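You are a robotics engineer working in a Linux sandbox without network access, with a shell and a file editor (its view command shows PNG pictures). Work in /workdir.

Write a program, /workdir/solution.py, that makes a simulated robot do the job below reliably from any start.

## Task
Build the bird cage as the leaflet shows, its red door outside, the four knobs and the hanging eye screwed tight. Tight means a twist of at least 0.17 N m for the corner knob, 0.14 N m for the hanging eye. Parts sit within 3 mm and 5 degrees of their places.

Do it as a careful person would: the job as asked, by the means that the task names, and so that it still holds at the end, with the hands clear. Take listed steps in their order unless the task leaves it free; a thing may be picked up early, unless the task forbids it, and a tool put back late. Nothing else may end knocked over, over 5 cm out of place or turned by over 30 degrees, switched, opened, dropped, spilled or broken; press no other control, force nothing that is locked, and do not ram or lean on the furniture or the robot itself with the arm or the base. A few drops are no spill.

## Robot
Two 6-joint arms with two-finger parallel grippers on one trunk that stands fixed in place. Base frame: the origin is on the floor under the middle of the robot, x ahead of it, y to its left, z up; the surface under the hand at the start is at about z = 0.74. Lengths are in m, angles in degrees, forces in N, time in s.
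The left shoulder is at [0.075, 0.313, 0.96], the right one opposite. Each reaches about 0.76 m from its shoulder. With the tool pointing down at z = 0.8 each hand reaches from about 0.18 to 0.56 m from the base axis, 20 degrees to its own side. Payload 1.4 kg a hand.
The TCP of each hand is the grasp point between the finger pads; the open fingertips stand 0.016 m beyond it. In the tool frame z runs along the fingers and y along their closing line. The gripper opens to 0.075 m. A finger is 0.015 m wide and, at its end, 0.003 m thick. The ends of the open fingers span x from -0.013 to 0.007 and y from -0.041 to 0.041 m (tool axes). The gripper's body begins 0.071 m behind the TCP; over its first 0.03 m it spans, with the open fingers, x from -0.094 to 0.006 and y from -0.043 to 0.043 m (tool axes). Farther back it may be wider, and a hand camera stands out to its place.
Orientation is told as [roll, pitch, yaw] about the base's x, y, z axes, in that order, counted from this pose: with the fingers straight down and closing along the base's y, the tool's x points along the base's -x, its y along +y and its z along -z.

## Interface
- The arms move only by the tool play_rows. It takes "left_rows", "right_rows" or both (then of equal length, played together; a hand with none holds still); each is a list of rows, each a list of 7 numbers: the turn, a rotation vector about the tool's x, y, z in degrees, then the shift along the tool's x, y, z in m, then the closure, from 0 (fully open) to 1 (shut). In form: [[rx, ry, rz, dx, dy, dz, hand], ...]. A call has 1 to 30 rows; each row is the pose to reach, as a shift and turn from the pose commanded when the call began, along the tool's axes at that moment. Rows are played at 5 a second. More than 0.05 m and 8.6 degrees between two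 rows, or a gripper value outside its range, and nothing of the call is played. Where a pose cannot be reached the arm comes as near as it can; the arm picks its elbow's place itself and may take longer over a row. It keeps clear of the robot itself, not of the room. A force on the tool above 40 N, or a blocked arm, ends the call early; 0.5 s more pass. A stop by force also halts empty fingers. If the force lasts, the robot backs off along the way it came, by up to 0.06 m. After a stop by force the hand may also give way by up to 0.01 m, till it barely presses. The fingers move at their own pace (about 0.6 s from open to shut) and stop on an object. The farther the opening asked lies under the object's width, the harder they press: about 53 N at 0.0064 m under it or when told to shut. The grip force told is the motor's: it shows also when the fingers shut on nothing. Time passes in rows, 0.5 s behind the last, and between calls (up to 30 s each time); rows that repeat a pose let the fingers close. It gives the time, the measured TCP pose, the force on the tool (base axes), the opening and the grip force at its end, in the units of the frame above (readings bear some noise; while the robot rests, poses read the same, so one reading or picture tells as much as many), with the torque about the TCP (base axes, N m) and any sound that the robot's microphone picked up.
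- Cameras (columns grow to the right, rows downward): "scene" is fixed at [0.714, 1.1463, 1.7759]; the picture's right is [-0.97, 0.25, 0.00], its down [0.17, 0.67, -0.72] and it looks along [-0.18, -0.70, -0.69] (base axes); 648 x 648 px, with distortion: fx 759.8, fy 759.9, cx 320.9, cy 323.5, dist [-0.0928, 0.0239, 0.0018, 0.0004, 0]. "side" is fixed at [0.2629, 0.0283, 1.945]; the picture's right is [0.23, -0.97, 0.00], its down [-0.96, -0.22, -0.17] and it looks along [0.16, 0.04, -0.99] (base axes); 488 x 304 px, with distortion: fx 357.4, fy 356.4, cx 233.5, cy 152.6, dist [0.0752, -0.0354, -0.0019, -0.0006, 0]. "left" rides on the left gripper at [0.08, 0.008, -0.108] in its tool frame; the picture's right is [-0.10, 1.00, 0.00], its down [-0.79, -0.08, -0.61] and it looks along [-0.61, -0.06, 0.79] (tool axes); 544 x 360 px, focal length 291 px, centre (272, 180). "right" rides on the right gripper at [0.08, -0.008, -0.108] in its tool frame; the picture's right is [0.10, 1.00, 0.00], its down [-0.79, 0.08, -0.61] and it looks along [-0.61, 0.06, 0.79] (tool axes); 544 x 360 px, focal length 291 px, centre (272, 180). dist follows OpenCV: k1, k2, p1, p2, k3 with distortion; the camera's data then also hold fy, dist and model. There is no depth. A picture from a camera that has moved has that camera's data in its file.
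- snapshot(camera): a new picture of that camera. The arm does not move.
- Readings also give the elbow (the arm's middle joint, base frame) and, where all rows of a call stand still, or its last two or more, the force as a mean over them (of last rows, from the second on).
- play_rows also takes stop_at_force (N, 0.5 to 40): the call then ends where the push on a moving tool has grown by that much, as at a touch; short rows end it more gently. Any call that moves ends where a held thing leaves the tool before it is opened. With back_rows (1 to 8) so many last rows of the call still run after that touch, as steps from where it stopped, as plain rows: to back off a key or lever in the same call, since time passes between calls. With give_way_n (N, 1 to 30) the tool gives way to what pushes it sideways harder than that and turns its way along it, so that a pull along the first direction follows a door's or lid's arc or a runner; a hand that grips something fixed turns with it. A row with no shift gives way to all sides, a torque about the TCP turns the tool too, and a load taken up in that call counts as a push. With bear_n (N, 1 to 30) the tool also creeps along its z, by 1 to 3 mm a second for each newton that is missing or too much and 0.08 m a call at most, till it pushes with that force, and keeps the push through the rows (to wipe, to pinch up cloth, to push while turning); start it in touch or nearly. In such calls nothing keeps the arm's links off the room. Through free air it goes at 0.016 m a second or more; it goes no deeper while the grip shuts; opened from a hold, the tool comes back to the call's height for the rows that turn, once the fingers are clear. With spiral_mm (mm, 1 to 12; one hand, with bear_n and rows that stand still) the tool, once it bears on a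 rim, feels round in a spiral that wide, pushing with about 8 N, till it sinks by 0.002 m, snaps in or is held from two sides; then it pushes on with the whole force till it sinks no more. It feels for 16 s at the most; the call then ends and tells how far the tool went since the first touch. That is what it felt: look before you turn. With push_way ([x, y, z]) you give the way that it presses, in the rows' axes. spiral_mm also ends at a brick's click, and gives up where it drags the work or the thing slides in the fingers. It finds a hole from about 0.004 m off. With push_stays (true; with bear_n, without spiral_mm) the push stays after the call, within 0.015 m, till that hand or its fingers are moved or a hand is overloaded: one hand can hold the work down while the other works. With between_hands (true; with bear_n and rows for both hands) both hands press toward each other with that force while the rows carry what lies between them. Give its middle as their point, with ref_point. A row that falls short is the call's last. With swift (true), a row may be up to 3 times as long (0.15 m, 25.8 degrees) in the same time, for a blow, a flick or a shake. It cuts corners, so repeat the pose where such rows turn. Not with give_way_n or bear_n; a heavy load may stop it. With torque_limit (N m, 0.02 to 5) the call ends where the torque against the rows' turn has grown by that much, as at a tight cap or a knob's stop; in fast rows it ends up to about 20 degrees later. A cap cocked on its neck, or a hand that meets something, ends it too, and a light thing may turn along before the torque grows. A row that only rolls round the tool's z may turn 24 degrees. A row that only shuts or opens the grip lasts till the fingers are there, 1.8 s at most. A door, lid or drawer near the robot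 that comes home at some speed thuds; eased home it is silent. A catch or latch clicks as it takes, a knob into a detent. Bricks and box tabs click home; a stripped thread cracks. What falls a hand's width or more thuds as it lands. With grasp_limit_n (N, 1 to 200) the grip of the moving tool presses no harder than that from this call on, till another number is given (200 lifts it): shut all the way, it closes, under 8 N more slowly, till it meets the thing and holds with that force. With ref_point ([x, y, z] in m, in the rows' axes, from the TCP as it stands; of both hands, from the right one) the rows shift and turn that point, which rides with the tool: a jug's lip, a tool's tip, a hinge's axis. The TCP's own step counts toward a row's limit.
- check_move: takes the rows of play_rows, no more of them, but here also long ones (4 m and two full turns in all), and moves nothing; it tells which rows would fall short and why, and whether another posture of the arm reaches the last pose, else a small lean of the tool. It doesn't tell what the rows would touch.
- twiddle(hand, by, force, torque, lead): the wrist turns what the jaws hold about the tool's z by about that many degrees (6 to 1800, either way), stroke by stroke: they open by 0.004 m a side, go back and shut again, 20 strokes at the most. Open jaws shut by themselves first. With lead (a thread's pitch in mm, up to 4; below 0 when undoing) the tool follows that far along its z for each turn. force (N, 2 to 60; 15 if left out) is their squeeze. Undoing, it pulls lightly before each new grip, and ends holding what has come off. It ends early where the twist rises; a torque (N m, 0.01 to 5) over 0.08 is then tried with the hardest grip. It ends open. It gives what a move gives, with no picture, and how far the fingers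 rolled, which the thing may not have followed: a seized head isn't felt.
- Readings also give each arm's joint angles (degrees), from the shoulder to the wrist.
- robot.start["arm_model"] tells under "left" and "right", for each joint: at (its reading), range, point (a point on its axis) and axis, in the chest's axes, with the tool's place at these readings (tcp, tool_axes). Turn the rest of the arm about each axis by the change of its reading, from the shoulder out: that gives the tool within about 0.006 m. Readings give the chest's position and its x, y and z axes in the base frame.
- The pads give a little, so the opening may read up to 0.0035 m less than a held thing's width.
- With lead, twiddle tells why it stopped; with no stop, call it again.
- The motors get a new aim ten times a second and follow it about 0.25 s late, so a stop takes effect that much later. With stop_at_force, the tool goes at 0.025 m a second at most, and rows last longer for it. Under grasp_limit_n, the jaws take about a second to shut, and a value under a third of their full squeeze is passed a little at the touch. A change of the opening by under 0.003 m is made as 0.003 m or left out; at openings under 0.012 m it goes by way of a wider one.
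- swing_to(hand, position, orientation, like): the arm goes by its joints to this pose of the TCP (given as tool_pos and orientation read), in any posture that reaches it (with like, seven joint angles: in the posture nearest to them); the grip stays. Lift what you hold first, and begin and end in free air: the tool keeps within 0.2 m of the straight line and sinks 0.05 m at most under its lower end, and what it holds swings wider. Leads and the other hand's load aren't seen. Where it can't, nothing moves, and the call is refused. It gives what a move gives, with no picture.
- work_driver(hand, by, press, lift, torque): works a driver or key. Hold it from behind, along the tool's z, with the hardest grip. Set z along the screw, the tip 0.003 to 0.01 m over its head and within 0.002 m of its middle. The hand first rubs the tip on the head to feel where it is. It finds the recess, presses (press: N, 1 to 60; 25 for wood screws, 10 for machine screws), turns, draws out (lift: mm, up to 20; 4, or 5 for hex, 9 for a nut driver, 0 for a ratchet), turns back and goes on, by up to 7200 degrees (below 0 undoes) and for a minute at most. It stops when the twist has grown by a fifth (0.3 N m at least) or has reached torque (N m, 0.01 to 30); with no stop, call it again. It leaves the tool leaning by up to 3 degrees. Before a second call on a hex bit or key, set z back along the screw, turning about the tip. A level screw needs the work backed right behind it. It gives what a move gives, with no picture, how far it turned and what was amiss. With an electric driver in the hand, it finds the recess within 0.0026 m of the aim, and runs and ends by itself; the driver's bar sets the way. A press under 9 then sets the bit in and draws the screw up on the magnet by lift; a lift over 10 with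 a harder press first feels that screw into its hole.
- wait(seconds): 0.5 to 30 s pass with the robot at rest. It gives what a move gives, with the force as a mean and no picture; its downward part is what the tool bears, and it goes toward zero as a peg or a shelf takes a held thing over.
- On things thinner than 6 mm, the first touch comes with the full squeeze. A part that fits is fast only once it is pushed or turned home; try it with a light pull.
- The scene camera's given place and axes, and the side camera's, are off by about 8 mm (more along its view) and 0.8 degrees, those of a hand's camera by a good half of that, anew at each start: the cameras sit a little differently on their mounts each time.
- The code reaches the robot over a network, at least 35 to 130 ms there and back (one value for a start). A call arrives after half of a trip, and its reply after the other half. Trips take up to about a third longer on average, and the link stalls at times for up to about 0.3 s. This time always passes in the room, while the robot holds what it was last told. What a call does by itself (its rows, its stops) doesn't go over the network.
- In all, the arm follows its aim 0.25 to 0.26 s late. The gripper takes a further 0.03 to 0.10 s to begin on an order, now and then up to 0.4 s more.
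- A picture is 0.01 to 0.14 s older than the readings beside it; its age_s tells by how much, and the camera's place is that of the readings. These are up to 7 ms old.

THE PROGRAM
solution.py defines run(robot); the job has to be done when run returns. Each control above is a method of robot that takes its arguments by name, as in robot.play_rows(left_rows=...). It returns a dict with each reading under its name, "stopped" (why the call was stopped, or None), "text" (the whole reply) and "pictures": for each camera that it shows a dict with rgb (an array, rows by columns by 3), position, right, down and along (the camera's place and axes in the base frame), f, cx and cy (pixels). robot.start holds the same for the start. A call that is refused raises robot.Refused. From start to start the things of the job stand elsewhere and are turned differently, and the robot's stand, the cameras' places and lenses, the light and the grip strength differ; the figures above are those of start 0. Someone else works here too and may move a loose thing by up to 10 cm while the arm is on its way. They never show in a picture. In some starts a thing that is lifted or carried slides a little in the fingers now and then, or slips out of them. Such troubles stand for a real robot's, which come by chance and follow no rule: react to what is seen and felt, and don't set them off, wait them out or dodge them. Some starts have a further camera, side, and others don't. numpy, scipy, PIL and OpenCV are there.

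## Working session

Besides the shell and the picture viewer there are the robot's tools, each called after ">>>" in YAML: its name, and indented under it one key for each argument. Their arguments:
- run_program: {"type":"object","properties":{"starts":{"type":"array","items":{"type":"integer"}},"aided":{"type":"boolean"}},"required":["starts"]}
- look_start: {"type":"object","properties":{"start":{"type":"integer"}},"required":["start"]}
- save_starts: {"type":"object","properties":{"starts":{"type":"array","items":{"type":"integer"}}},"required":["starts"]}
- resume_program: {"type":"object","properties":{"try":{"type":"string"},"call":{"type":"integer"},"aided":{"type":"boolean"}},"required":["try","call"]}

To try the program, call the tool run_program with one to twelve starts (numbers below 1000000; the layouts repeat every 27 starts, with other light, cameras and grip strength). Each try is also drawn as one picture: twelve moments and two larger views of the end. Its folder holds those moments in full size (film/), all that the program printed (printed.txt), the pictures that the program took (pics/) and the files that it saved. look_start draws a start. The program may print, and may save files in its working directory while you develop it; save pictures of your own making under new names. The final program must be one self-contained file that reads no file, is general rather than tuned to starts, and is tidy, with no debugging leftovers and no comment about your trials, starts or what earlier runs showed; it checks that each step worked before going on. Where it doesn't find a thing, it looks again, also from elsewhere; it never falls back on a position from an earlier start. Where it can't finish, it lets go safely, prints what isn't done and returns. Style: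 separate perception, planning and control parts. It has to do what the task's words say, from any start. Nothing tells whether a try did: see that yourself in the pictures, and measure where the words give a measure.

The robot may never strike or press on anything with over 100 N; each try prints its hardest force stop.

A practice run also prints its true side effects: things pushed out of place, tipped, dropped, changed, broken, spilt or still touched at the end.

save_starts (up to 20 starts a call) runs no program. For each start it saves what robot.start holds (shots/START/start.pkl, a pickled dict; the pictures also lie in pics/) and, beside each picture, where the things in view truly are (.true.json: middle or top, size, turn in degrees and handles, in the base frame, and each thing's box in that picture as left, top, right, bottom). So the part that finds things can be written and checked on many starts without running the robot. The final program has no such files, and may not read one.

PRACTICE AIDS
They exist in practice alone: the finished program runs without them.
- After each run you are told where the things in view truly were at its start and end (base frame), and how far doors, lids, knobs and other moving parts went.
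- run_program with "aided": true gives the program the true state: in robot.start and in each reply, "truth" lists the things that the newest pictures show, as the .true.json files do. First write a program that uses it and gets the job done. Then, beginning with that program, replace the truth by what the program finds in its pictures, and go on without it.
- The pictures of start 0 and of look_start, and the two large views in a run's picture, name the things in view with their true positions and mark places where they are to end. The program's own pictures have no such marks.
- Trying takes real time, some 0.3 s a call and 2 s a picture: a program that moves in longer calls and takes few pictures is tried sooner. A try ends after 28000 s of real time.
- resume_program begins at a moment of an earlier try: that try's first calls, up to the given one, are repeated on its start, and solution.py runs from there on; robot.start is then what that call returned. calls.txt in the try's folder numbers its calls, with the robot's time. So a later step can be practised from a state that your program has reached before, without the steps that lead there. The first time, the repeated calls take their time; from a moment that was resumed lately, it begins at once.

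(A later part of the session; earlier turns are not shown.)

```bash
cd /workdir; wc -l src/*.py dev/*.py | tail -40; cat dev/build.sh; ls runs | tail -5; df -h /workdir | tail -1
```

```text
    22 dev/fd2.py
    22 dev/fing.py
    64 dev/fing2.py
    22 dev/fr.py
    15 dev/fr2.py
   121 dev/harness.py
    18 dev/kin0.py
    63 dev/kit0.py
     8 dev/knobs.py
    15 dev/lay.py
    38 dev/lib2.py
    11 dev/meet.py
    14 dev/mont.py
    19 dev/ov.py
    41 dev/resurvey.py
    20 dev/routes.py
    29 dev/smoke.py
     6 dev/st.py
     6 dev/t.py
     8 dev/t1.py
    19 dev/t2.py
     8 dev/t3.py
    15 dev/tmp_find.py
    20 dev/top.py
    15 dev/tv.py
    18 dev/vs.py
    12 dev/why.py
    13 dev/x1.py
    17 dev/x10.py
     6 dev/x2.py
     5 dev/x3.py
    13 dev/x4.py
    23 dev/x5.py
     6 dev/x6.py
     6 dev/x7.py
    24 dev/x8.py
    37 dev/x9.py
     3 dev/xfull.py
     4 dev/xsurvey.py
  7682 total
#!/bin/bash
# usage: build.sh experiment.py  -> dev solution.py
cd /workdir; cat src/*.py > dev/cage.py
(echo "import sys,os; os.environ['OMP_NUM_THREADS']='1'; os.environ['OPENBLAS_NUM_THREADS']='1'; sys.path.insert(0,'/workdir/dev')"; echo "import harness; from harness import *"; cat dev/$1) > solution.py
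cd dev; python -c "import cage"
039_start59
039_start60
039_start61
039_start62
039_start63
/dev/vda        252G  5.9G   76G   8% /
```

```bash
cd /workdir; cat src/j_job.py
```

```text
# ---------------------------------------------------------------------------- control: finding and handling the parts

def home(arm):
    return arm.inverse(pose((0.29, 0.06 + 0.33 * arm.side, 1.11), tool_axes(45 * DEG, -15 * DEG * arm.side)))


class Worker:
    """Looks at, picks up, passes on and sets down the parts."""

    def __init__(self, robot):
        self.world = World()
        self.rig, self.planner, self.finder = Rig(robot, self.world), Planner(self.world), Finder(self.world)
        self.things, self.tools = self.world.things, self.world.tools
        self.fixed = [name for name in robot.start["pictures"] if name not in HANDS]

    def look(self, camera, only=None):
        """Takes a picture and fits to it what is known; where little fits even with the arm at rest, its calibration is put in doubt."""
        for at_rest in (False, True):
            picture, saved = self.rig.snapshot(camera), self.world.belief.save()
            if camera in HANDS and self.tools[camera].doubt() > 1.0 * DEG:
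                self.finder.align(picture)
            picture.supports = self.world.observe(picture, only)
            standing = [thing for thing in picture.supports if thing.line()[-1].parent is self.world.room]
            if camera not in HANDS or len(standing) < 3 or np.mean([picture.supports[thing] for thing in standing]) > 0.24:
                break
            log("   poor", at_rest, len(standing), round(np.mean([picture.supports[thing] for thing in standing]), 2))
            if at_rest:
                self.world.retry(picture, standing, lambda: self.tools[camera].strain(0.8 * DEG, 0.6 * DEG))
            else:
                self.world.belief.restore(saved)
                self.rig.rest()
        if max(picture.supports.values(), default=0) > PLAIN:
            for thing in standing:
                thing.misses = thing.misses + 1 if picture.supports[thing] < SUPPORTED / 2.5 else 0
        return picture

    def go(self, hand, goal):
        """Moves an arm to joint angles by a free path, sending the other arm home if it is in the way."""
        tool, idle = self.tools[hand], other(hand)
        blocked = self.planner.space(arm=idle).clearance(tool.arm, goal, tool.opening, self.planner.load(hand))[0] < 0.002
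        corners = None if blocked else self.planner.path(hand, goal)
        if corners is None and travel(self.tools[idle].joints(), home(self.tools[idle].arm)) > 0.02:
            away = self.planner.path(idle, home(self.tools[idle].arm))
            if away is not None:
                self.rig.travel(idle, away)
        corners = self.planner.path(hand, goal) if corners is None else corners
        if corners is None:
            raise Trouble(f"the {hand} arm finds no free path")
        self.rig.travel(hand, corners)

    def go_home(self, hand):
        if travel(self.tools[hand].joints(), home(self.tools[hand].arm)) > 0.02:
            self.go(hand, home(self.tools[hand].arm))

    def make_room(self, hand, poses, opening):
        """Sends the other arm home if it is near where this one has to go."""
        tool, idle = self.tools[hand], self.tools[other(hand)]
        centres, radii = idle.arm.body(idle.joints(), idle.opening, self.planner.load(idle.hand))
        if Space([], centres[0], radii).clearance(tool.arm, tool.arm.inverse(np.array(poses)), opening, self.planner.load(hand),
                                                  own=False).min() < 0.03:
            self.go_home(idle.hand)

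    def peer(self, hand, points, wanted):
        """Takes the picture by a hand that shows most of what is wanted of some points, if there is one that shows enough."""
        space, options = self.planner.space(arm=other(hand)), []
        for target in self.world.rng.choice(points, 8, p=wanted / wanted.sum()):
            steep = [view for view in zip(*self.planner.views(hand, target, (0.2, 0.38), space, 500)) if view[1][2, 2] < -0.55]
            options += [(wanted @ self.world.plainness(self.world.imagine(hand, *view), points), view[0]) for view in steep[:24:3]]
        for gain, q in sorted(options, key=lambda option: -option[0])[:4]:
            corners = self.planner.path(hand, q) if gain > 2.5 else None
            if corners is not None:
                self.rig.travel(hand, corners)
                return self.look(hand)
        return None

    def tour(self, near=np.zeros(3), within=9.0):
        """Has the free hands take pictures of the table, or of a part of it, until they have shown its spots about twice."""
        spots = itertools.product(np.arange(-0.33, 0.2, 0.045), np.arange(-0.58, 0.6, 0.045), [0.018])
        points, pictures = apply(self.things["table"].pose(), list(spots)), []
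        wanted = 1e-6 + (np.linalg.norm(points[:, :2] - near[:2], axis=1) < within) * np.where(points[:, 0] < 0.7, 1.0, 0.3)
        for hand in [hand for hand in HANDS if not self.world.held(hand)]:
            own, before = points[:, 1] * self.tools[hand].arm.side > -0.15, len(pictures)
            while len(pictures) < before + 7 and (picture := self.peer(hand, points[own], wanted[own])):
                pictures.append(picture)
                wanted *= 1 - 0.75 * self.world.plainness(picture, points)
            self.go_home(hand)
        return pictures

    def survey(self, start):
        """Finds the furniture and the parts, and learns on them how the arms and the cameras are off."""
        for hand in HANDS:
            self.world.sight_fingers(hand, start["pictures"][hand])
            self.rig.anchor(hand)
        for hand in HANDS:
            self.go_home(hand)
        pictures = [self.rig.snapshot(name) for name in self.fixed]
        rack, table = self.things["rack"], self.things["table"]
        if self.finder.find([rack], pictures, 2.0, looks=FULL_RACK):
            raise Trouble("the rack is not to be seen")
        for name, local in SLOTS.items():
            self.things[name].reset(rack, local, spread((0.5, 0.5, 0.1), (0.3, 0.3, 0.5 if "perch" not in name else 5)))
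            self.things[name].known = True
        table.reset(rack, TABLE_FROM_RACK, spread((1.5, 1.5, 0.1), (0.02, 0.02, 0.1)))
        table.known = True
        for picture in pictures:
            self.world.observe(picture)
        big = [self.things[name] for name in ("leaflet", "base", "roof", "tray")]
        for _ in range(2):
            lost = [thing for thing in big if not thing.known]
            self.finder.find([thing for thing in lost if thing.kind.pinches], pictures, 3.0)
            self.finder.find([thing for thing in lost if not thing.kind.pinches], pictures, 3.0,
                             near=apply(table.pose(), (0.2, 0, 0)), askew=25 * DEG)
            for picture in pictures[:len(self.fixed)]:
                self.world.observe(picture, lost)
            self.planner.surveyed = all(thing.known for thing in big)
            pictures += self.tour() if len(pictures) == len(self.fixed) else []
        for kinds in (("cup", "door"), ("knob",), ("eye",)):
            self.finder.find([thing for kind in kinds for thing in self.world.all(kind)], pictures, 2.0)
        for thing in self.things.values():
            if not thing.known:
                self.seek(thing)
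        self.planner.surveyed = True

    def confirm(self, hand, thing):
        """Looks at a thing, which someone may have moved, and gives it up as lost if it is nowhere near."""
        if thing.parent is not self.world.room:
            self.look(hand)
            return
        thing.loosen(spread((2.5, 2.5, 0), (0, 0, 1.5)), thing.kind.middle)
        picture, near, looks = self.look(hand), thing.middle(), self.world.assembly(thing)
        for widen in (lambda: thing.loosen(spread((8, 8, 1), (2, 2, 12)), thing.kind.middle),
                      lambda: self.finder.find([thing], [picture], 2.0, near=near, within=0.11, looks=looks)):
            if picture.supports.get(thing, 1) < PLAIN:
                self.world.retry(picture, self.world.family(thing), widen)
        if picture.supports.get(thing, 1) < 1.3 * SUPPORTED:
            self.world.lose(thing)
            raise Trouble(f"the {thing.name} is not where it was")

    def seek(self, thing):
        """Searches for a thing that has been moved or has fallen, round its last place and then all over the table."""
        near, looks = thing.middle(), self.world.assembly(thing)
        self.world.lose(thing)
        for within, by_hand in [(0.15, False)] * (thing.name == "base") + [(0.15, True), (9.0, True), (9.0, True)]:
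            pictures = (self.tour(near, within) if by_hand else []) + [self.look(name) for name in self.fixed]
            if not self.finder.find([thing], pictures, 2 + 15 * thing.kind.radius, near=near, within=within, looks=looks):
                break
        else:
            raise Trouble(f"the {thing.name} is not to be seen")
        log("found", thing.name, thing.middle() * 1000, near * 1000, round(tilt_of(thing.pose()) / DEG))

    def withdraw(self, hand):
        """Takes a hand out of a tight place: up with what it holds, else by the freest way."""
        tool, thing = self.tools[hand], self.world.held(hand)
        if thing and not thing.grasp.fills(tool.opening):
            self.world.lose(thing)
        elif thing:
            self.rig.glide(hand, shifted(tool.pose(), self.planner.site(thing, thing.pose(), 0.0).lift * EZ))
        space, T = self.planner.space(arm=other(hand)), tool.pose()
        if not self.world.held(hand) and space.clearance(tool.arm, tool.joints(), tool.opening)[0] < MARGIN:
            self.rig.open(hand, max(tool.opening, self.rig.asked[hand]))
            ends = [T] + [shifted(backed(T, back), up * EZ) for back, up in ((0.04, 0), (0.03, 0.03), (0, 0.04))]
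            gaps = [np.nan_to_num(space.clearance(tool.arm, tool.arm.inverse(line(T, end, 8)), tool.opening), nan=-1.0) for end in ends]
            self.rig.glide(hand, ends[np.argmax([row.mean() + 3 * row.min() for row in gaps])])

    def catch_up(self, needed):
        """Seeks the loose things that pictures have failed to show, and the cage and a needed thing if they are lost."""
        for thing in self.things.values():
            if thing.known and thing.misses > 1 and thing.parent is self.world.room and thing.kind.pinches:
                with contextlib.suppress(Trouble):
                    self.seek(thing)
        for thing in (self.things["base"], needed):
            if not thing.known:
                self.seek(thing)

    def persist(self, step, thing, *args, tries=7):
        """Carries out a step with a thing, starting it afresh after each trouble."""
        for tries_left in reversed(range(tries)):
            try:
                self.catch_up(thing)
                step(thing, *args)
                checkpoint(self, thing.name)
                return
            except Trouble as trouble:
                log("TROUBLE", trouble)
                for hand in HANDS:
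                    with contextlib.suppress(Trouble):
                        self.withdraw(hand)
                if not tries_left:
                    raise
                if isinstance(trouble, NoWay) and step != self.put_aside and thing.name != "base":
                    with contextlib.suppress(Trouble):
                        self.persist(self.put_aside, thing, tries=1)

    def approach(self, thing, hand, place, opening):
        """Takes the open fingers by sight to a tool pose, which is a function of what is seen of a thing."""
        tool, trim, planned = self.tools[hand], np.zeros(6), place()
        if not isinstance(thing.parent, Tool):
            self.make_room(hand, [backed(planned, STANDOFF), planned, shifted(planned, 0.1 * EZ)], opening)
        self.rig.open(hand, opening)
        self.go(hand, tool.arm.inverse(backed(planned, STANDOFF)))
        for back in (0.024, 0):
            self.confirm(hand, thing)
            move, q = gap(place(), planned), tool.arm.inverse(line(tool.pose(), place(), 4)[1:])
            if (np.linalg.norm(move[:3]) > 0.016 or np.linalg.norm(move[3:]) > 20 * DEG
                    or not self.planner.space([thing]).clearance(tool.arm, q, opening).min() > -0.002):
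                raise Trouble(f"the {thing.name} is not as it was thought to be")
            self.rig.glide(hand, backed(place(), back), trim=trim)
            trim += 0.7 * self.rig.miss(hand, backed(place(), back))

    def pick(self, thing, hold):
        """Goes to a thing and shuts a hand on it."""
        hand, grasp = hold
        self.approach(thing, hand, lambda: thing.pose() @ grasp.tool, grasp.opening)
        at = mm(gap(inv(grasp.tool) @ inv(thing.pose()) @ self.tools[hand].pose(), np.eye(4)))
        opening = self.rig.shut(hand, grasp.force)
        log("at", at, round((opening - grasp.width) * 1000, 1))
        if grasp.flat is None and opening > grasp.width / 2:
            opening = grasp.width = self.rig.shut(hand, grasp.force)
        if not grasp.fills(opening):
            self.rig.open(hand, grasp.opening)
            if not isinstance(thing.parent, Tool):
                self.world.lose(thing)
            raise Trouble(f"the {hand} hand missed the {thing.name}")
        self.world.grip(thing, hold)

    def regard(self, camera, thing):
        """Looks at a held thing, and seeks it more widely if it does not show where it is thought to be."""
        picture = self.look(camera)
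        for size in (3, 9):
            if picture.supports.get(thing, 1) < 0.8 * PLAIN:
                self.world.retry(picture, [thing], lambda: (thing.parent.strain(0.7 * DEG), thing.loosen(
                    spread((size, 0.5, size), (3, 1.5 * size, 3)), thing.grasp.centre)))
        log("   ", camera, round(picture.supports.get(thing, -1), 2), tru(self, thing))
        return picture.supports

    def check_hold(self, thing):
        """Looks how a thing now sits in the fingers."""
        hand = thing.parent.hand
        if not thing.grasp.fills(self.tools[hand].opening):
            raise Trouble(f"the {thing.name} slipped out")
        before = thing.local
        thing.loosen(spread((0.7, 0.1, 0.7), (0.3, 1.5, 0.3) if thing.grasp.flat else 1.5), thing.grasp.centre)
        self.regard(hand, thing)
        log("hold", mm(gap(thing.local, before)))

    def let_go(self, hand, opening):
        self.rig.open(hand, opening)
        self.tools[hand].strain(0.2 * DEG)
        self.rig.glide(hand, backed(self.tools[hand].pose(), STANDOFF), 0.02)

    def carry(self, thing, T):
        """Takes a held thing to a pose by a free path."""
        tool = thing.parent
        self.go(tool.hand, tool.arm.inverse(T @ inv(thing.local)))
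        self.check_hold(thing)

    def set_down(self, thing, site):
        """Lowers a held thing onto the table or the rack and leaves it there."""
        hand, rough = thing.parent.hand, 1 if site.kind == "table" else 15
        self.rig.glide(hand, shifted(site.pose, -0.0015 * EZ) @ inv(thing.local))
        thing.attach(self.world.room)
        if site.rest is None:
            thing.loosen(spread((1.5, 1.5, 3), 3), thing.grasp.centre)
            self.world.expect(thing, self.world.room, site.pose, spread((50, 50, 0.1 * rough), (0.07 * rough, 0.07 * rough, 30)))
        else:
            thing.reset(self.world.room, site.rest, spread((3, 3, 0.1), (0.1, 0.1, 8)))
        self.let_go(hand, thing.grasp.opening)
        self.confirm(hand, thing)

    def bring(self, thing, goals, liking=0.0, rough=False):
        """Brings a thing to one of the goal sites, or over it if it is a seat, changing the hold as needed; gives that site."""
        legs = self.planner.route(thing, goals, liking, rough)
        if legs is None:
            raise NoWay(f"there is no way to bring the {thing.name} to its place")
        for hold, site in legs:
            if not isinstance(thing.parent, Tool):
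                lift = self.planner.site(thing, thing.pose()).lift
                self.pick(thing, hold)
                self.rig.glide(hold.hand, shifted(self.tools[hold.hand].pose(), lift * EZ))
                self.check_hold(thing)
            elif thing.parent.hand != hold.hand:
                giver, opening = thing.parent.hand, thing.grasp.opening
                self.pick(thing, hold)
                self.let_go(giver, opening)
                self.go_home(giver)
            self.carry(thing, shifted(site.pose, site.lift * EZ + site.aside))
            if site.kind in ("table", "rack"):
                self.set_down(thing, site)
        return site

    def put_aside(self, thing):
        """Sets a thing down nearby where the cage leaves it in reach: on its foot if it has one, or at the worst as it lies."""
        lying = ([rest @ twin for rest in thing.kind.rests for twin in thing.kind.twins] if isinstance(thing.parent, Tool)
                 else [thing.kind.resting(thing.pose()[:3, :3])])
        for rests, rough in ((thing.kind.stands, False), (lying, True)):
            sites = self.planner.resting_sites(thing, rests if thing.parent is not self.things["rack"] else [])
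            sites.sort(key=lambda site: np.linalg.norm(site.pose[:2, 3] - thing.middle()[:2]) + 0.8 * abs(site.pose[0, 3] - 0.38))
            sites = list(itertools.islice((site for site in sites[:120] if self.planner.in_reach(thing, site.pose)), 30)) * 4
            with contextlib.suppress(NoWay):
                if sites:
                    goals = sites if rough else [self.planner.leaning(thing, site) for site in sites]
                    return self.bring(thing, goals, np.array([2 * tilt_of(site.pose) for site in sites]), rough)
        raise NoWay(f"there is no way to set the {thing.name} aside")
```

```bash
cd /workdir; cat src/k_fit.py src/l_job.py
```

```text
# ---------------------------------------------------------------------------- control: putting in and screwing on

class Fitter(Worker):
    """Puts the parts into their seats, and screws them tight."""

    def jostle(self):
        """Allows for the cage's having been pushed a little."""
        self.things["base"].loosen(spread((0.4, 0.4, 0), (0, 0, 0.25)))

    def mind_cage(self, supports):
        """Has the fixed camera look for the cage if a hand's picture that should show it does not."""
        base = self.things["base"]
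        seen = [supports[one] for one in self.world.family(base) if one in supports and one.kind.radius > 0.06]
        if seen and max(seen) < 1.3 * SUPPORTED and np.mean(seen) < SUPPORTED:
            self.confirm("scene", base)
            raise Trouble("the cage does not show where it was thought to be")

    def watch(self, thing, target, poses):
        """Sends the free hand to where its camera best shows a held thing and what it goes into."""
        hand, idle = thing.parent.hand, other(thing.parent.hand)
        space = self.planner.space(arm=hand, poses=self.tools[hand].arm.inverse(np.array(poses)))
        q, cameras = self.planner.views(idle, thing.pose()[:3, 3], (0.12, 0.26 + thing.kind.radius), space, 6000, 200)
        chosen = self.world.rng.permutation(len(q))[:30]
        doubts = [self.world.foresee(idle, q[i], cameras[i], thing, self.world.family(target)) for i in chosen]
        log("views", len(q), np.sort(doubts)[:5] * 1000)
        for i in chosen[np.argsort(doubts)[:3]]:
            corners = self.planner.path(idle, q[i])
            if corners is not None:
                self.rig.travel(idle, corners)
                return

    def locate(self, thing, target, poses):
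        """Looks from side to side until it is known well enough where a held part is over its target."""
        hand = thing.parent.hand
        for _ in range(3):
            self.watch(thing, target, poses)
            self.mind_cage(self.regard(other(hand), thing))
            self.regard(hand, thing)
            log("  doubt", round(self.world.doubt(thing, target) * 1000, 2))
            if self.world.doubt(thing, target) < 0.0007:
                break

    def insert(self, thing, target, seat, way):
        """Lowers a held part into a seat on a target, and leaves it there."""
        tool, hand, mouth = thing.parent, thing.parent.hand, way.mouth
        trim = np.zeros(6)

        def goal(height, share=0.0):
            return target.pose() @ pose(height * EZ + share * way.aside) @ seat @ inv(thing.local)

        def offset():
            return gap(inv(target.pose()) @ thing.pose(), seat)

        def height():
            tool.strain(0.3 * DEG)
            self.jostle()
            thing.loosen(spread((0.5, 0.1, 0.5), 1), thing.grasp.centre)
            for camera in (other(hand), hand):
                self.regard(camera, thing)
            log("  seen", mm(offset()))
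            return offset()[2]

        for attempt in range(9):
            hover = goal(mouth + (0.005 if attempt else 0.009), 0.3)
            self.rig.swoop(hand, goal(mouth + HEADROOM, 0.6), hover, hover, trim)
            trim += self.rig.miss(hand, hover) / (1.3 + attempt / 2)
            log("hover", mm(offset()))
            if attempt % 3 == 0:
                self.locate(thing, target, [goal(z) for z in np.linspace(way.thread, mouth + HEADROOM, 5)])
            else:
                self.regard(other(hand), thing)
            log("  seen", mm(offset()))
            self.rig.swoop(hand, goal(mouth + HEADROOM, 0.3), goal(mouth + 0.005), goal(mouth - 0.006), trim)
            log("down", mm(offset()))
            if height() < max(mouth - 0.003, (mouth + way.thread) / 2):
                break
            tool.strain(0.3 * DEG)
        else:
            raise Trouble(f"the {thing.name} does not go in")
        for beyond in (0.002, 0.008):
            self.rig.glide(hand, goal(way.thread - beyond), 0.008, trim)
            log("bottom", mm(offset()), self.rig.reply[f"{hand}_contact_force"])
            if height() < way.thread + min(0.015, (mouth - way.thread) / 2):
                break
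        thing.attach(target)
        self.let_go(hand, thing.grasp.opening)
        self.judge(thing, pose(way.thread * EZ) @ seat)
        log("  left", mm(offset()), tru(self, thing))

    def judge(self, thing, seat):
        """Learns from both hands' pictures whether a part that has been let go has sunk to its seat or has stuck where it was."""
        self.jostle()
        pictures = [self.look(hand, [one for one in self.world.known() if one is not thing]) for hand in HANDS]
        saved, outcomes = self.world.belief.save(), []
        for local in [seat] + [thing.local] * int(gap(thing.local, seat)[2] > 0.002):
            self.world.belief.restore(saved)
            thing.reset(thing.parent, local, spread((0.7, 0.7, 0.8 if thing.kind.swings else 0.4), (0.6, 0.6, 1.5)))
            supports = [support for picture in pictures for support in self.world.observe(picture, [thing]).values()]
            outcomes.append((sum(supports), max(supports, default=1), self.world.belief.save()))
        log("  judge", [np.round(one[:2], 2) for one in outcomes])
        _, support, estimate = max(outcomes, key=lambda outcome: outcome[0])
        self.world.belief.restore(estimate)
        if support < 0.7 * SUPPORTED:
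            self.world.lose(thing)
            raise Trouble(f"the {thing.name} is not in its seat")

    def seated(self, thing, target, seats, way):
        """Whether a part that no hand holds is down in one of the seats."""
        local = inv(target.pose()) @ thing.pose()
        return not isinstance(thing.parent, Tool) and any(
            np.linalg.norm(local[:2, 3] - seat[:2, 3]) < 0.004 and local[2, 3] - seat[2, 3] < way.thread + 0.0035
            and tilt_of(local) < (12 if way.thread else 4) * DEG for seat in seats)

    def fit(self, thing, target, seats, way, liking=None):
        """Takes a part to one of the given seats on a target and puts it in."""
        if not self.seated(thing, target, seats, way):
            turns_ = [pose(R=rot_z(k * 15 * DEG)) for k in range(24)] if way.thread else thing.kind.twins[::len(thing.kind.twins) // 8 or 1]
            choices = [seat @ turn for seat in seats for turn in turns_]
            goals = [self.planner.site(thing, target.pose() @ pose(way.thread * EZ) @ seat, way.mouth - way.thread + HEADROOM,
                                       target.pose()[:3, :3] @ way.aside) for seat in choices]
            site = self.bring(thing, goals, np.repeat(liking, len(turns_)) if liking else 0.0)
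            checkpoint(self, "over")
            self.insert(thing, target, next(seat for seat, goal in zip(choices, goals) if goal is site), way)
            if not self.seated(thing, target, seats, way):
                raise Trouble(f"the {thing.name} is not down in its seat")
        thing.attach(target)

    def tighten(self, thing, seat):
        """Screws a part that sits on its thread down to its seat, until it twice running takes more than the twist asked."""
        firm, ring = 0, thing.kind is KINDS["eye"]
        for bout in range(9 if ring else 1):
            firm = self.screw(thing, seat, firm, ring and bout > 0 and thing.local[2, 3] - seat[2, 3] < 0.003)
            if firm == 2:
                break
        self.jostle()
        thing.loosen(spread((0.3, 0.3, 1.5), 1))
        for hand in HANDS:
            self.look(hand)
        log("  screwed", firm, mm(gap(thing.local, seat)))
        if firm < 2 or thing.local[2, 3] - seat[2, 3] > 0.0035:
            raise Trouble(f"the {thing.name} does not come tight on its seat")

    def screw(self, thing, seat, firm, by_faces):
        """Turns a part stroke by stroke with one hand, and counts on how many strokes in a row have met the twist asked.

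        A ring that runs free is taken by its faces and across its rim in turn; only its faces take a real twist."""
        base, kind, ring = self.things["base"], thing.name.split()[0], thing.kind is KINDS["eye"]
        (hand, grasp), start, swing = self.planner.strokes(thing, base.pose() @ seat, yaw_of(thing.local) if by_faces else None)
        log("strokes", hand, round(tilt_of(grasp.tool @ pose(R=TOOL_DOWN)) / DEG), start / DEG, swing / DEG)
        tool, trim, idle = self.tools[hand], np.zeros(6), [0.07]

        def place(angle):
            local = pose((*(thing.local[:2, 3] + seat[:2, 3]) / 2, max(thing.local[2, 3], seat[2, 3])), rot_z(angle))
            return base.pose() @ local @ grasp.tool

        def arc(a, b, step):
            return [place(angle) for angle in a + (b - a) * ramped(int(abs(b - a) / step) + 3)]

        def grip_angle():
            """The angle nearest to the stroke's start at which the pads meet the part squarely."""
            if by_faces:
                return start - wrap(start - yaw_of(thing.local), math.pi)
            return start - (start - yaw_of(thing.local) + 12 * DEG) % (math.pi / 2) + 12 * DEG if ring else start

        def reached():
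            return start - swing / 2 + wrap(yaw_of(inv(base.pose()) @ tool.pose() @ inv(grasp.tool)) - start + swing / 2)

        self.approach(thing, hand, lambda: place(grip_angle()), grasp.opening)
        for stroke in range(int(8 * 2 * math.pi / swing)):
            first, force, twist = grip_angle(), SCREW_GRIPS[kind], TWISTS[kind]
            end, pace = min(start - swing, first - 10 * DEG), (3 if firm or by_faces else 7) * DEG
            stopped = self.rig.stroke(hand, 0, force, arc(first, end, pace), trim, torque_limit=twist) or ""
            torque, across = self.rig.reply[f"{hand}_wrist_torque"][2], ring and (tool.opening > 0.024 or "left the tool" in stopped)
            met = "torque" in stopped or torque > np.median(idle) + 1.3 * twist or bool(across and stopped)
            if stopped and not met or not (across or grasp.fills(tool.opening) or ring and tool.opening > grasp.width):
                self.let_go(hand, grasp.opening)
                raise Trouble(f"the {hand} hand has lost the {thing.name}")
            firm, idle = firm + 1 if met and not across else 0, idle + [torque] * (not met)
            log(" stroke", stroke, round(tool.opening * 1000, 1), round((first - reached()) / DEG), round(torque, 2), firm,
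                mm(gap(tool.pose(), place(reached()))), self.rig.reply[f"{hand}_contact_force"])
            if firm == 1:
                self.rig.stroke(hand, 0, force, arc(reached(), max(reached() - 15 * DEG, end - 5 * DEG), 3 * DEG), trim)
                log("   extra", self.rig.reply[f"{hand}_wrist_torque"][2])
            sunk = PITCH * (first - reached()) / (2 * math.pi)
            thing.local = pose(thing.local[:3, 3] - sunk * EZ, rot_z(reached() + across * math.pi / 2))
            thing.loosen(spread((0.1, 0.1, 0.3), (0.3, 0.3, 15 if met else 5)))
            if firm == 2 or by_faces or ring and met:
                break
            if self.rig.stroke(hand, grasp.opening, 200, arc(reached(), grip_angle(), 8 * DEG), trim):
                raise Trouble(f"the {hand} hand has met something at the {thing.name}")
            trim += 0.3 * self.rig.miss(hand, place(grip_angle()))
            if ring or stroke % 3 == 0:
                self.jostle()
                self.look(hand)
                log("     ", mm(gap(thing.local, seat)))
        self.let_go(hand, grasp.opening)
        self.look(hand)
        return firm


# ---------------------------------------------------------------------------- the job

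RANK = {"knob": 1, "short": -3, "cup": 1, "perch": 1}


class Builder(Fitter):
    """Builds the cage in the order of the leaflet."""

    def __init__(self, robot):
        super().__init__(robot)
        self.done = []

    def loose_parts(self):
        parts = [thing for thing in self.world.known() if thing.parent is self.world.room and thing.kind.pinches and thing.name != "base"]
        return sorted(parts, key=lambda thing: thing.kind.radius)

    def in_the_way(self, spot):
        space = Space([(CAGE, spot)])
        return [thing for thing in self.loose_parts()
                if space.gaps(carried(thing.kind, thing.pose())[None, :, :3], thing.kind.balls[:, 3])[0] < 0.012]

    def choose_spot(self):
        """A place for the cage that both arms reach, with little in the way."""
        x = max(0.40, self.things["table"].pose()[0, 3] - 0.27)
        most = min(self.things["rack"].pose()[1, 3] - 0.265, 0.03)
        return min((flat_pose(x, y, CAGE_YAW) for y in np.linspace(min(most, -0.01), most, 5)),
                   key=lambda T: sum(0.5 + 10 * thing.kind.radius for thing in self.in_the_way(T)) + 20 * abs(T[1, 3]))

    def gather(self):
        """Fetches, as far as it can be done now, the parts that the cage would shut in."""
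        for thing in self.loose_parts():
            if abs(thing.middle()[1]) < 0.25 and not self.planner.in_reach(thing, thing.pose()):
                with contextlib.suppress(Trouble):
                    self.persist(self.put_aside, thing, tries=2)

    def clear_spot(self, spot):
        """Takes away what lies where the cage is to stand; the tray goes into the base if there is no other room for it."""
        for thing in self.in_the_way(spot):
            with contextlib.suppress(Trouble):
                self.persist(self.put_aside, thing, tries=2)
        for thing in self.in_the_way(spot):
            self.persist(self.build_in if thing.name == "tray" else self.put_aside, thing)

    def place_base(self, base, spot):
        """Carries the base to its spot, with a hand on each of two rods."""
        holds, way = self.planner.carriage(base, [spot @ twin for twin in base.kind.twins])
        for hand, grasp in holds:
            self.approach(base, hand, lambda: base.pose() @ grasp.tool, grasp.opening)
        if not all([grasp.fills(self.rig.shut(hand, grasp.force)) for hand, grasp in holds]):
            raise Trouble("a hand missed the base")
        try:
            for start, end in zip((base.pose(), *way[1:-1]), way[1:-1]):
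                self.rig.bear(holds, start, end, 0.014)
        finally:
            hand, grasp = holds[0]
            over = self.tools[hand].pose() @ inv(grasp.tool) if self.rig.reply["stopped"] else way[-2]
            base.reset(self.world.room, flat_pose(*over[:2, 3], yaw_of(over)), spread((5, 5, 0.1), (0.05, 0.05, 3)))
            self.rig.bear(holds, over, shifted(base.pose(), -0.002 * EZ), 0.008)
            for hand, grasp in holds:
                self.rig.open(hand, grasp.opening)
        for hand, grasp in holds:
            self.let_go(hand, grasp.opening)
        for hand in HANDS:
            self.confirm(hand, base)
        base.local = base.kind.nearest_twin(base.local, spot)
        miss = gap(base.pose(), spot)
        log("base", mm(miss), tru(self, base))
        if np.linalg.norm(miss[:2]) > 0.02 or abs(miss[5]) > 8 * DEG:
            raise Trouble("the base has not come to its place")

    def empty_seats(self, thing):
        """The seats for a part's kind that no other part has taken, the farthest from the left arm first."""
        base, kind = self.things["base"], thing.name.split()[0]
        taken = [one.local[:2, 3] for one in self.world.all(kind) if one.parent is base and one is not thing]
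        seats = [seat for seat in SEATS[kind] if all(np.linalg.norm(seat[:2, 3] - place) > 0.02 for place in taken)]
        return sorted(seats, key=lambda seat: -np.linalg.norm((base.pose() @ seat)[:2, 3] - (0.06, 0.3)))

    def build_in(self, thing):
        """Fits a part to an empty seat of its kind."""
        kind, seats = thing.name.split()[0], self.empty_seats(thing)
        self.fit(thing, self.things["doorway" if kind == "door" else "base"], seats, WAYS[kind],
                 [RANK.get(kind, 3) * rank for rank in range(len(seats))])

    def screw_on(self, thing):
        self.build_in(thing)
        seat = min(self.empty_seats(thing), key=lambda seat: np.linalg.norm(seat[:3, 3] - thing.local[:3, 3]))
        self.tighten(thing, seat)

    def park(self, doorway):
        """Lays the doorway on the short panels' empty holders, where it no longer hides the long panel."""
        self.bring(doorway, [Site(self.things["rack"].pose() @ local, 0.03, "rack") for local in SHELF])

    def steps(self):
        """The steps after the base, in their order."""
        every, knobs = self.world.all, sorted(self.world.all("knob"), key=lambda knob: -abs(knob.middle()[1]))
        return ([(self.build_in, thing) for kind in ("tray", "cup", "perch", "post", "short") for thing in every(kind)]
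                + [(self.park, self.things["doorway"])]
                + [(self.build_in, self.things[name]) for name in ("long", "doorway", "door", "roof")]
                + [(self.screw_on, thing) for thing in knobs + every("eye")])

    def lay_out(self):
        """Makes room for the cage, and puts its base there."""
        spot = self.choose_spot()
        self.planner.reserved = [(CAGE, spot)]
        log("site", spot[:2, 3], [t.name for t in self.in_the_way(spot)])
        self.gather()
        self.clear_spot(spot)
        self.persist(self.place_base, self.things["base"], spot)
        self.gather()

    def assemble(self):
        for step, thing in self.steps():
            if (step, thing) not in self.done:
                self.persist(step, thing)
                self.done.append((step, thing))

    def undone(self):
        return [thing.name for step, thing in self.steps() if step != self.park and (step, thing) not in self.done]

    def stand_back(self):
        """Sets down what the hands still hold, and takes them clear of the work."""
        for hand in HANDS:
            thing = self.world.held(hand)
            with contextlib.suppress(Trouble):
                if thing:
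                    self.persist(self.put_aside, thing, tries=2)
        for hand in HANDS * 2:
            try:
                self.go_home(hand)
            except Trouble:
                with contextlib.suppress(Trouble):
                    self.withdraw(hand)


def run(robot):
    builder = Builder(robot)
    try:
        builder.survey(robot.start)
        checkpoint(builder, "survey")
        builder.lay_out()
        builder.assemble()
        print("The cage is built; its knobs and its eye are tight.")
    except Trouble as trouble:
        print(f"Stopped because {trouble}. Not in place or not tight: {', '.join(builder.undone())}.")
    builder.stand_back()
```

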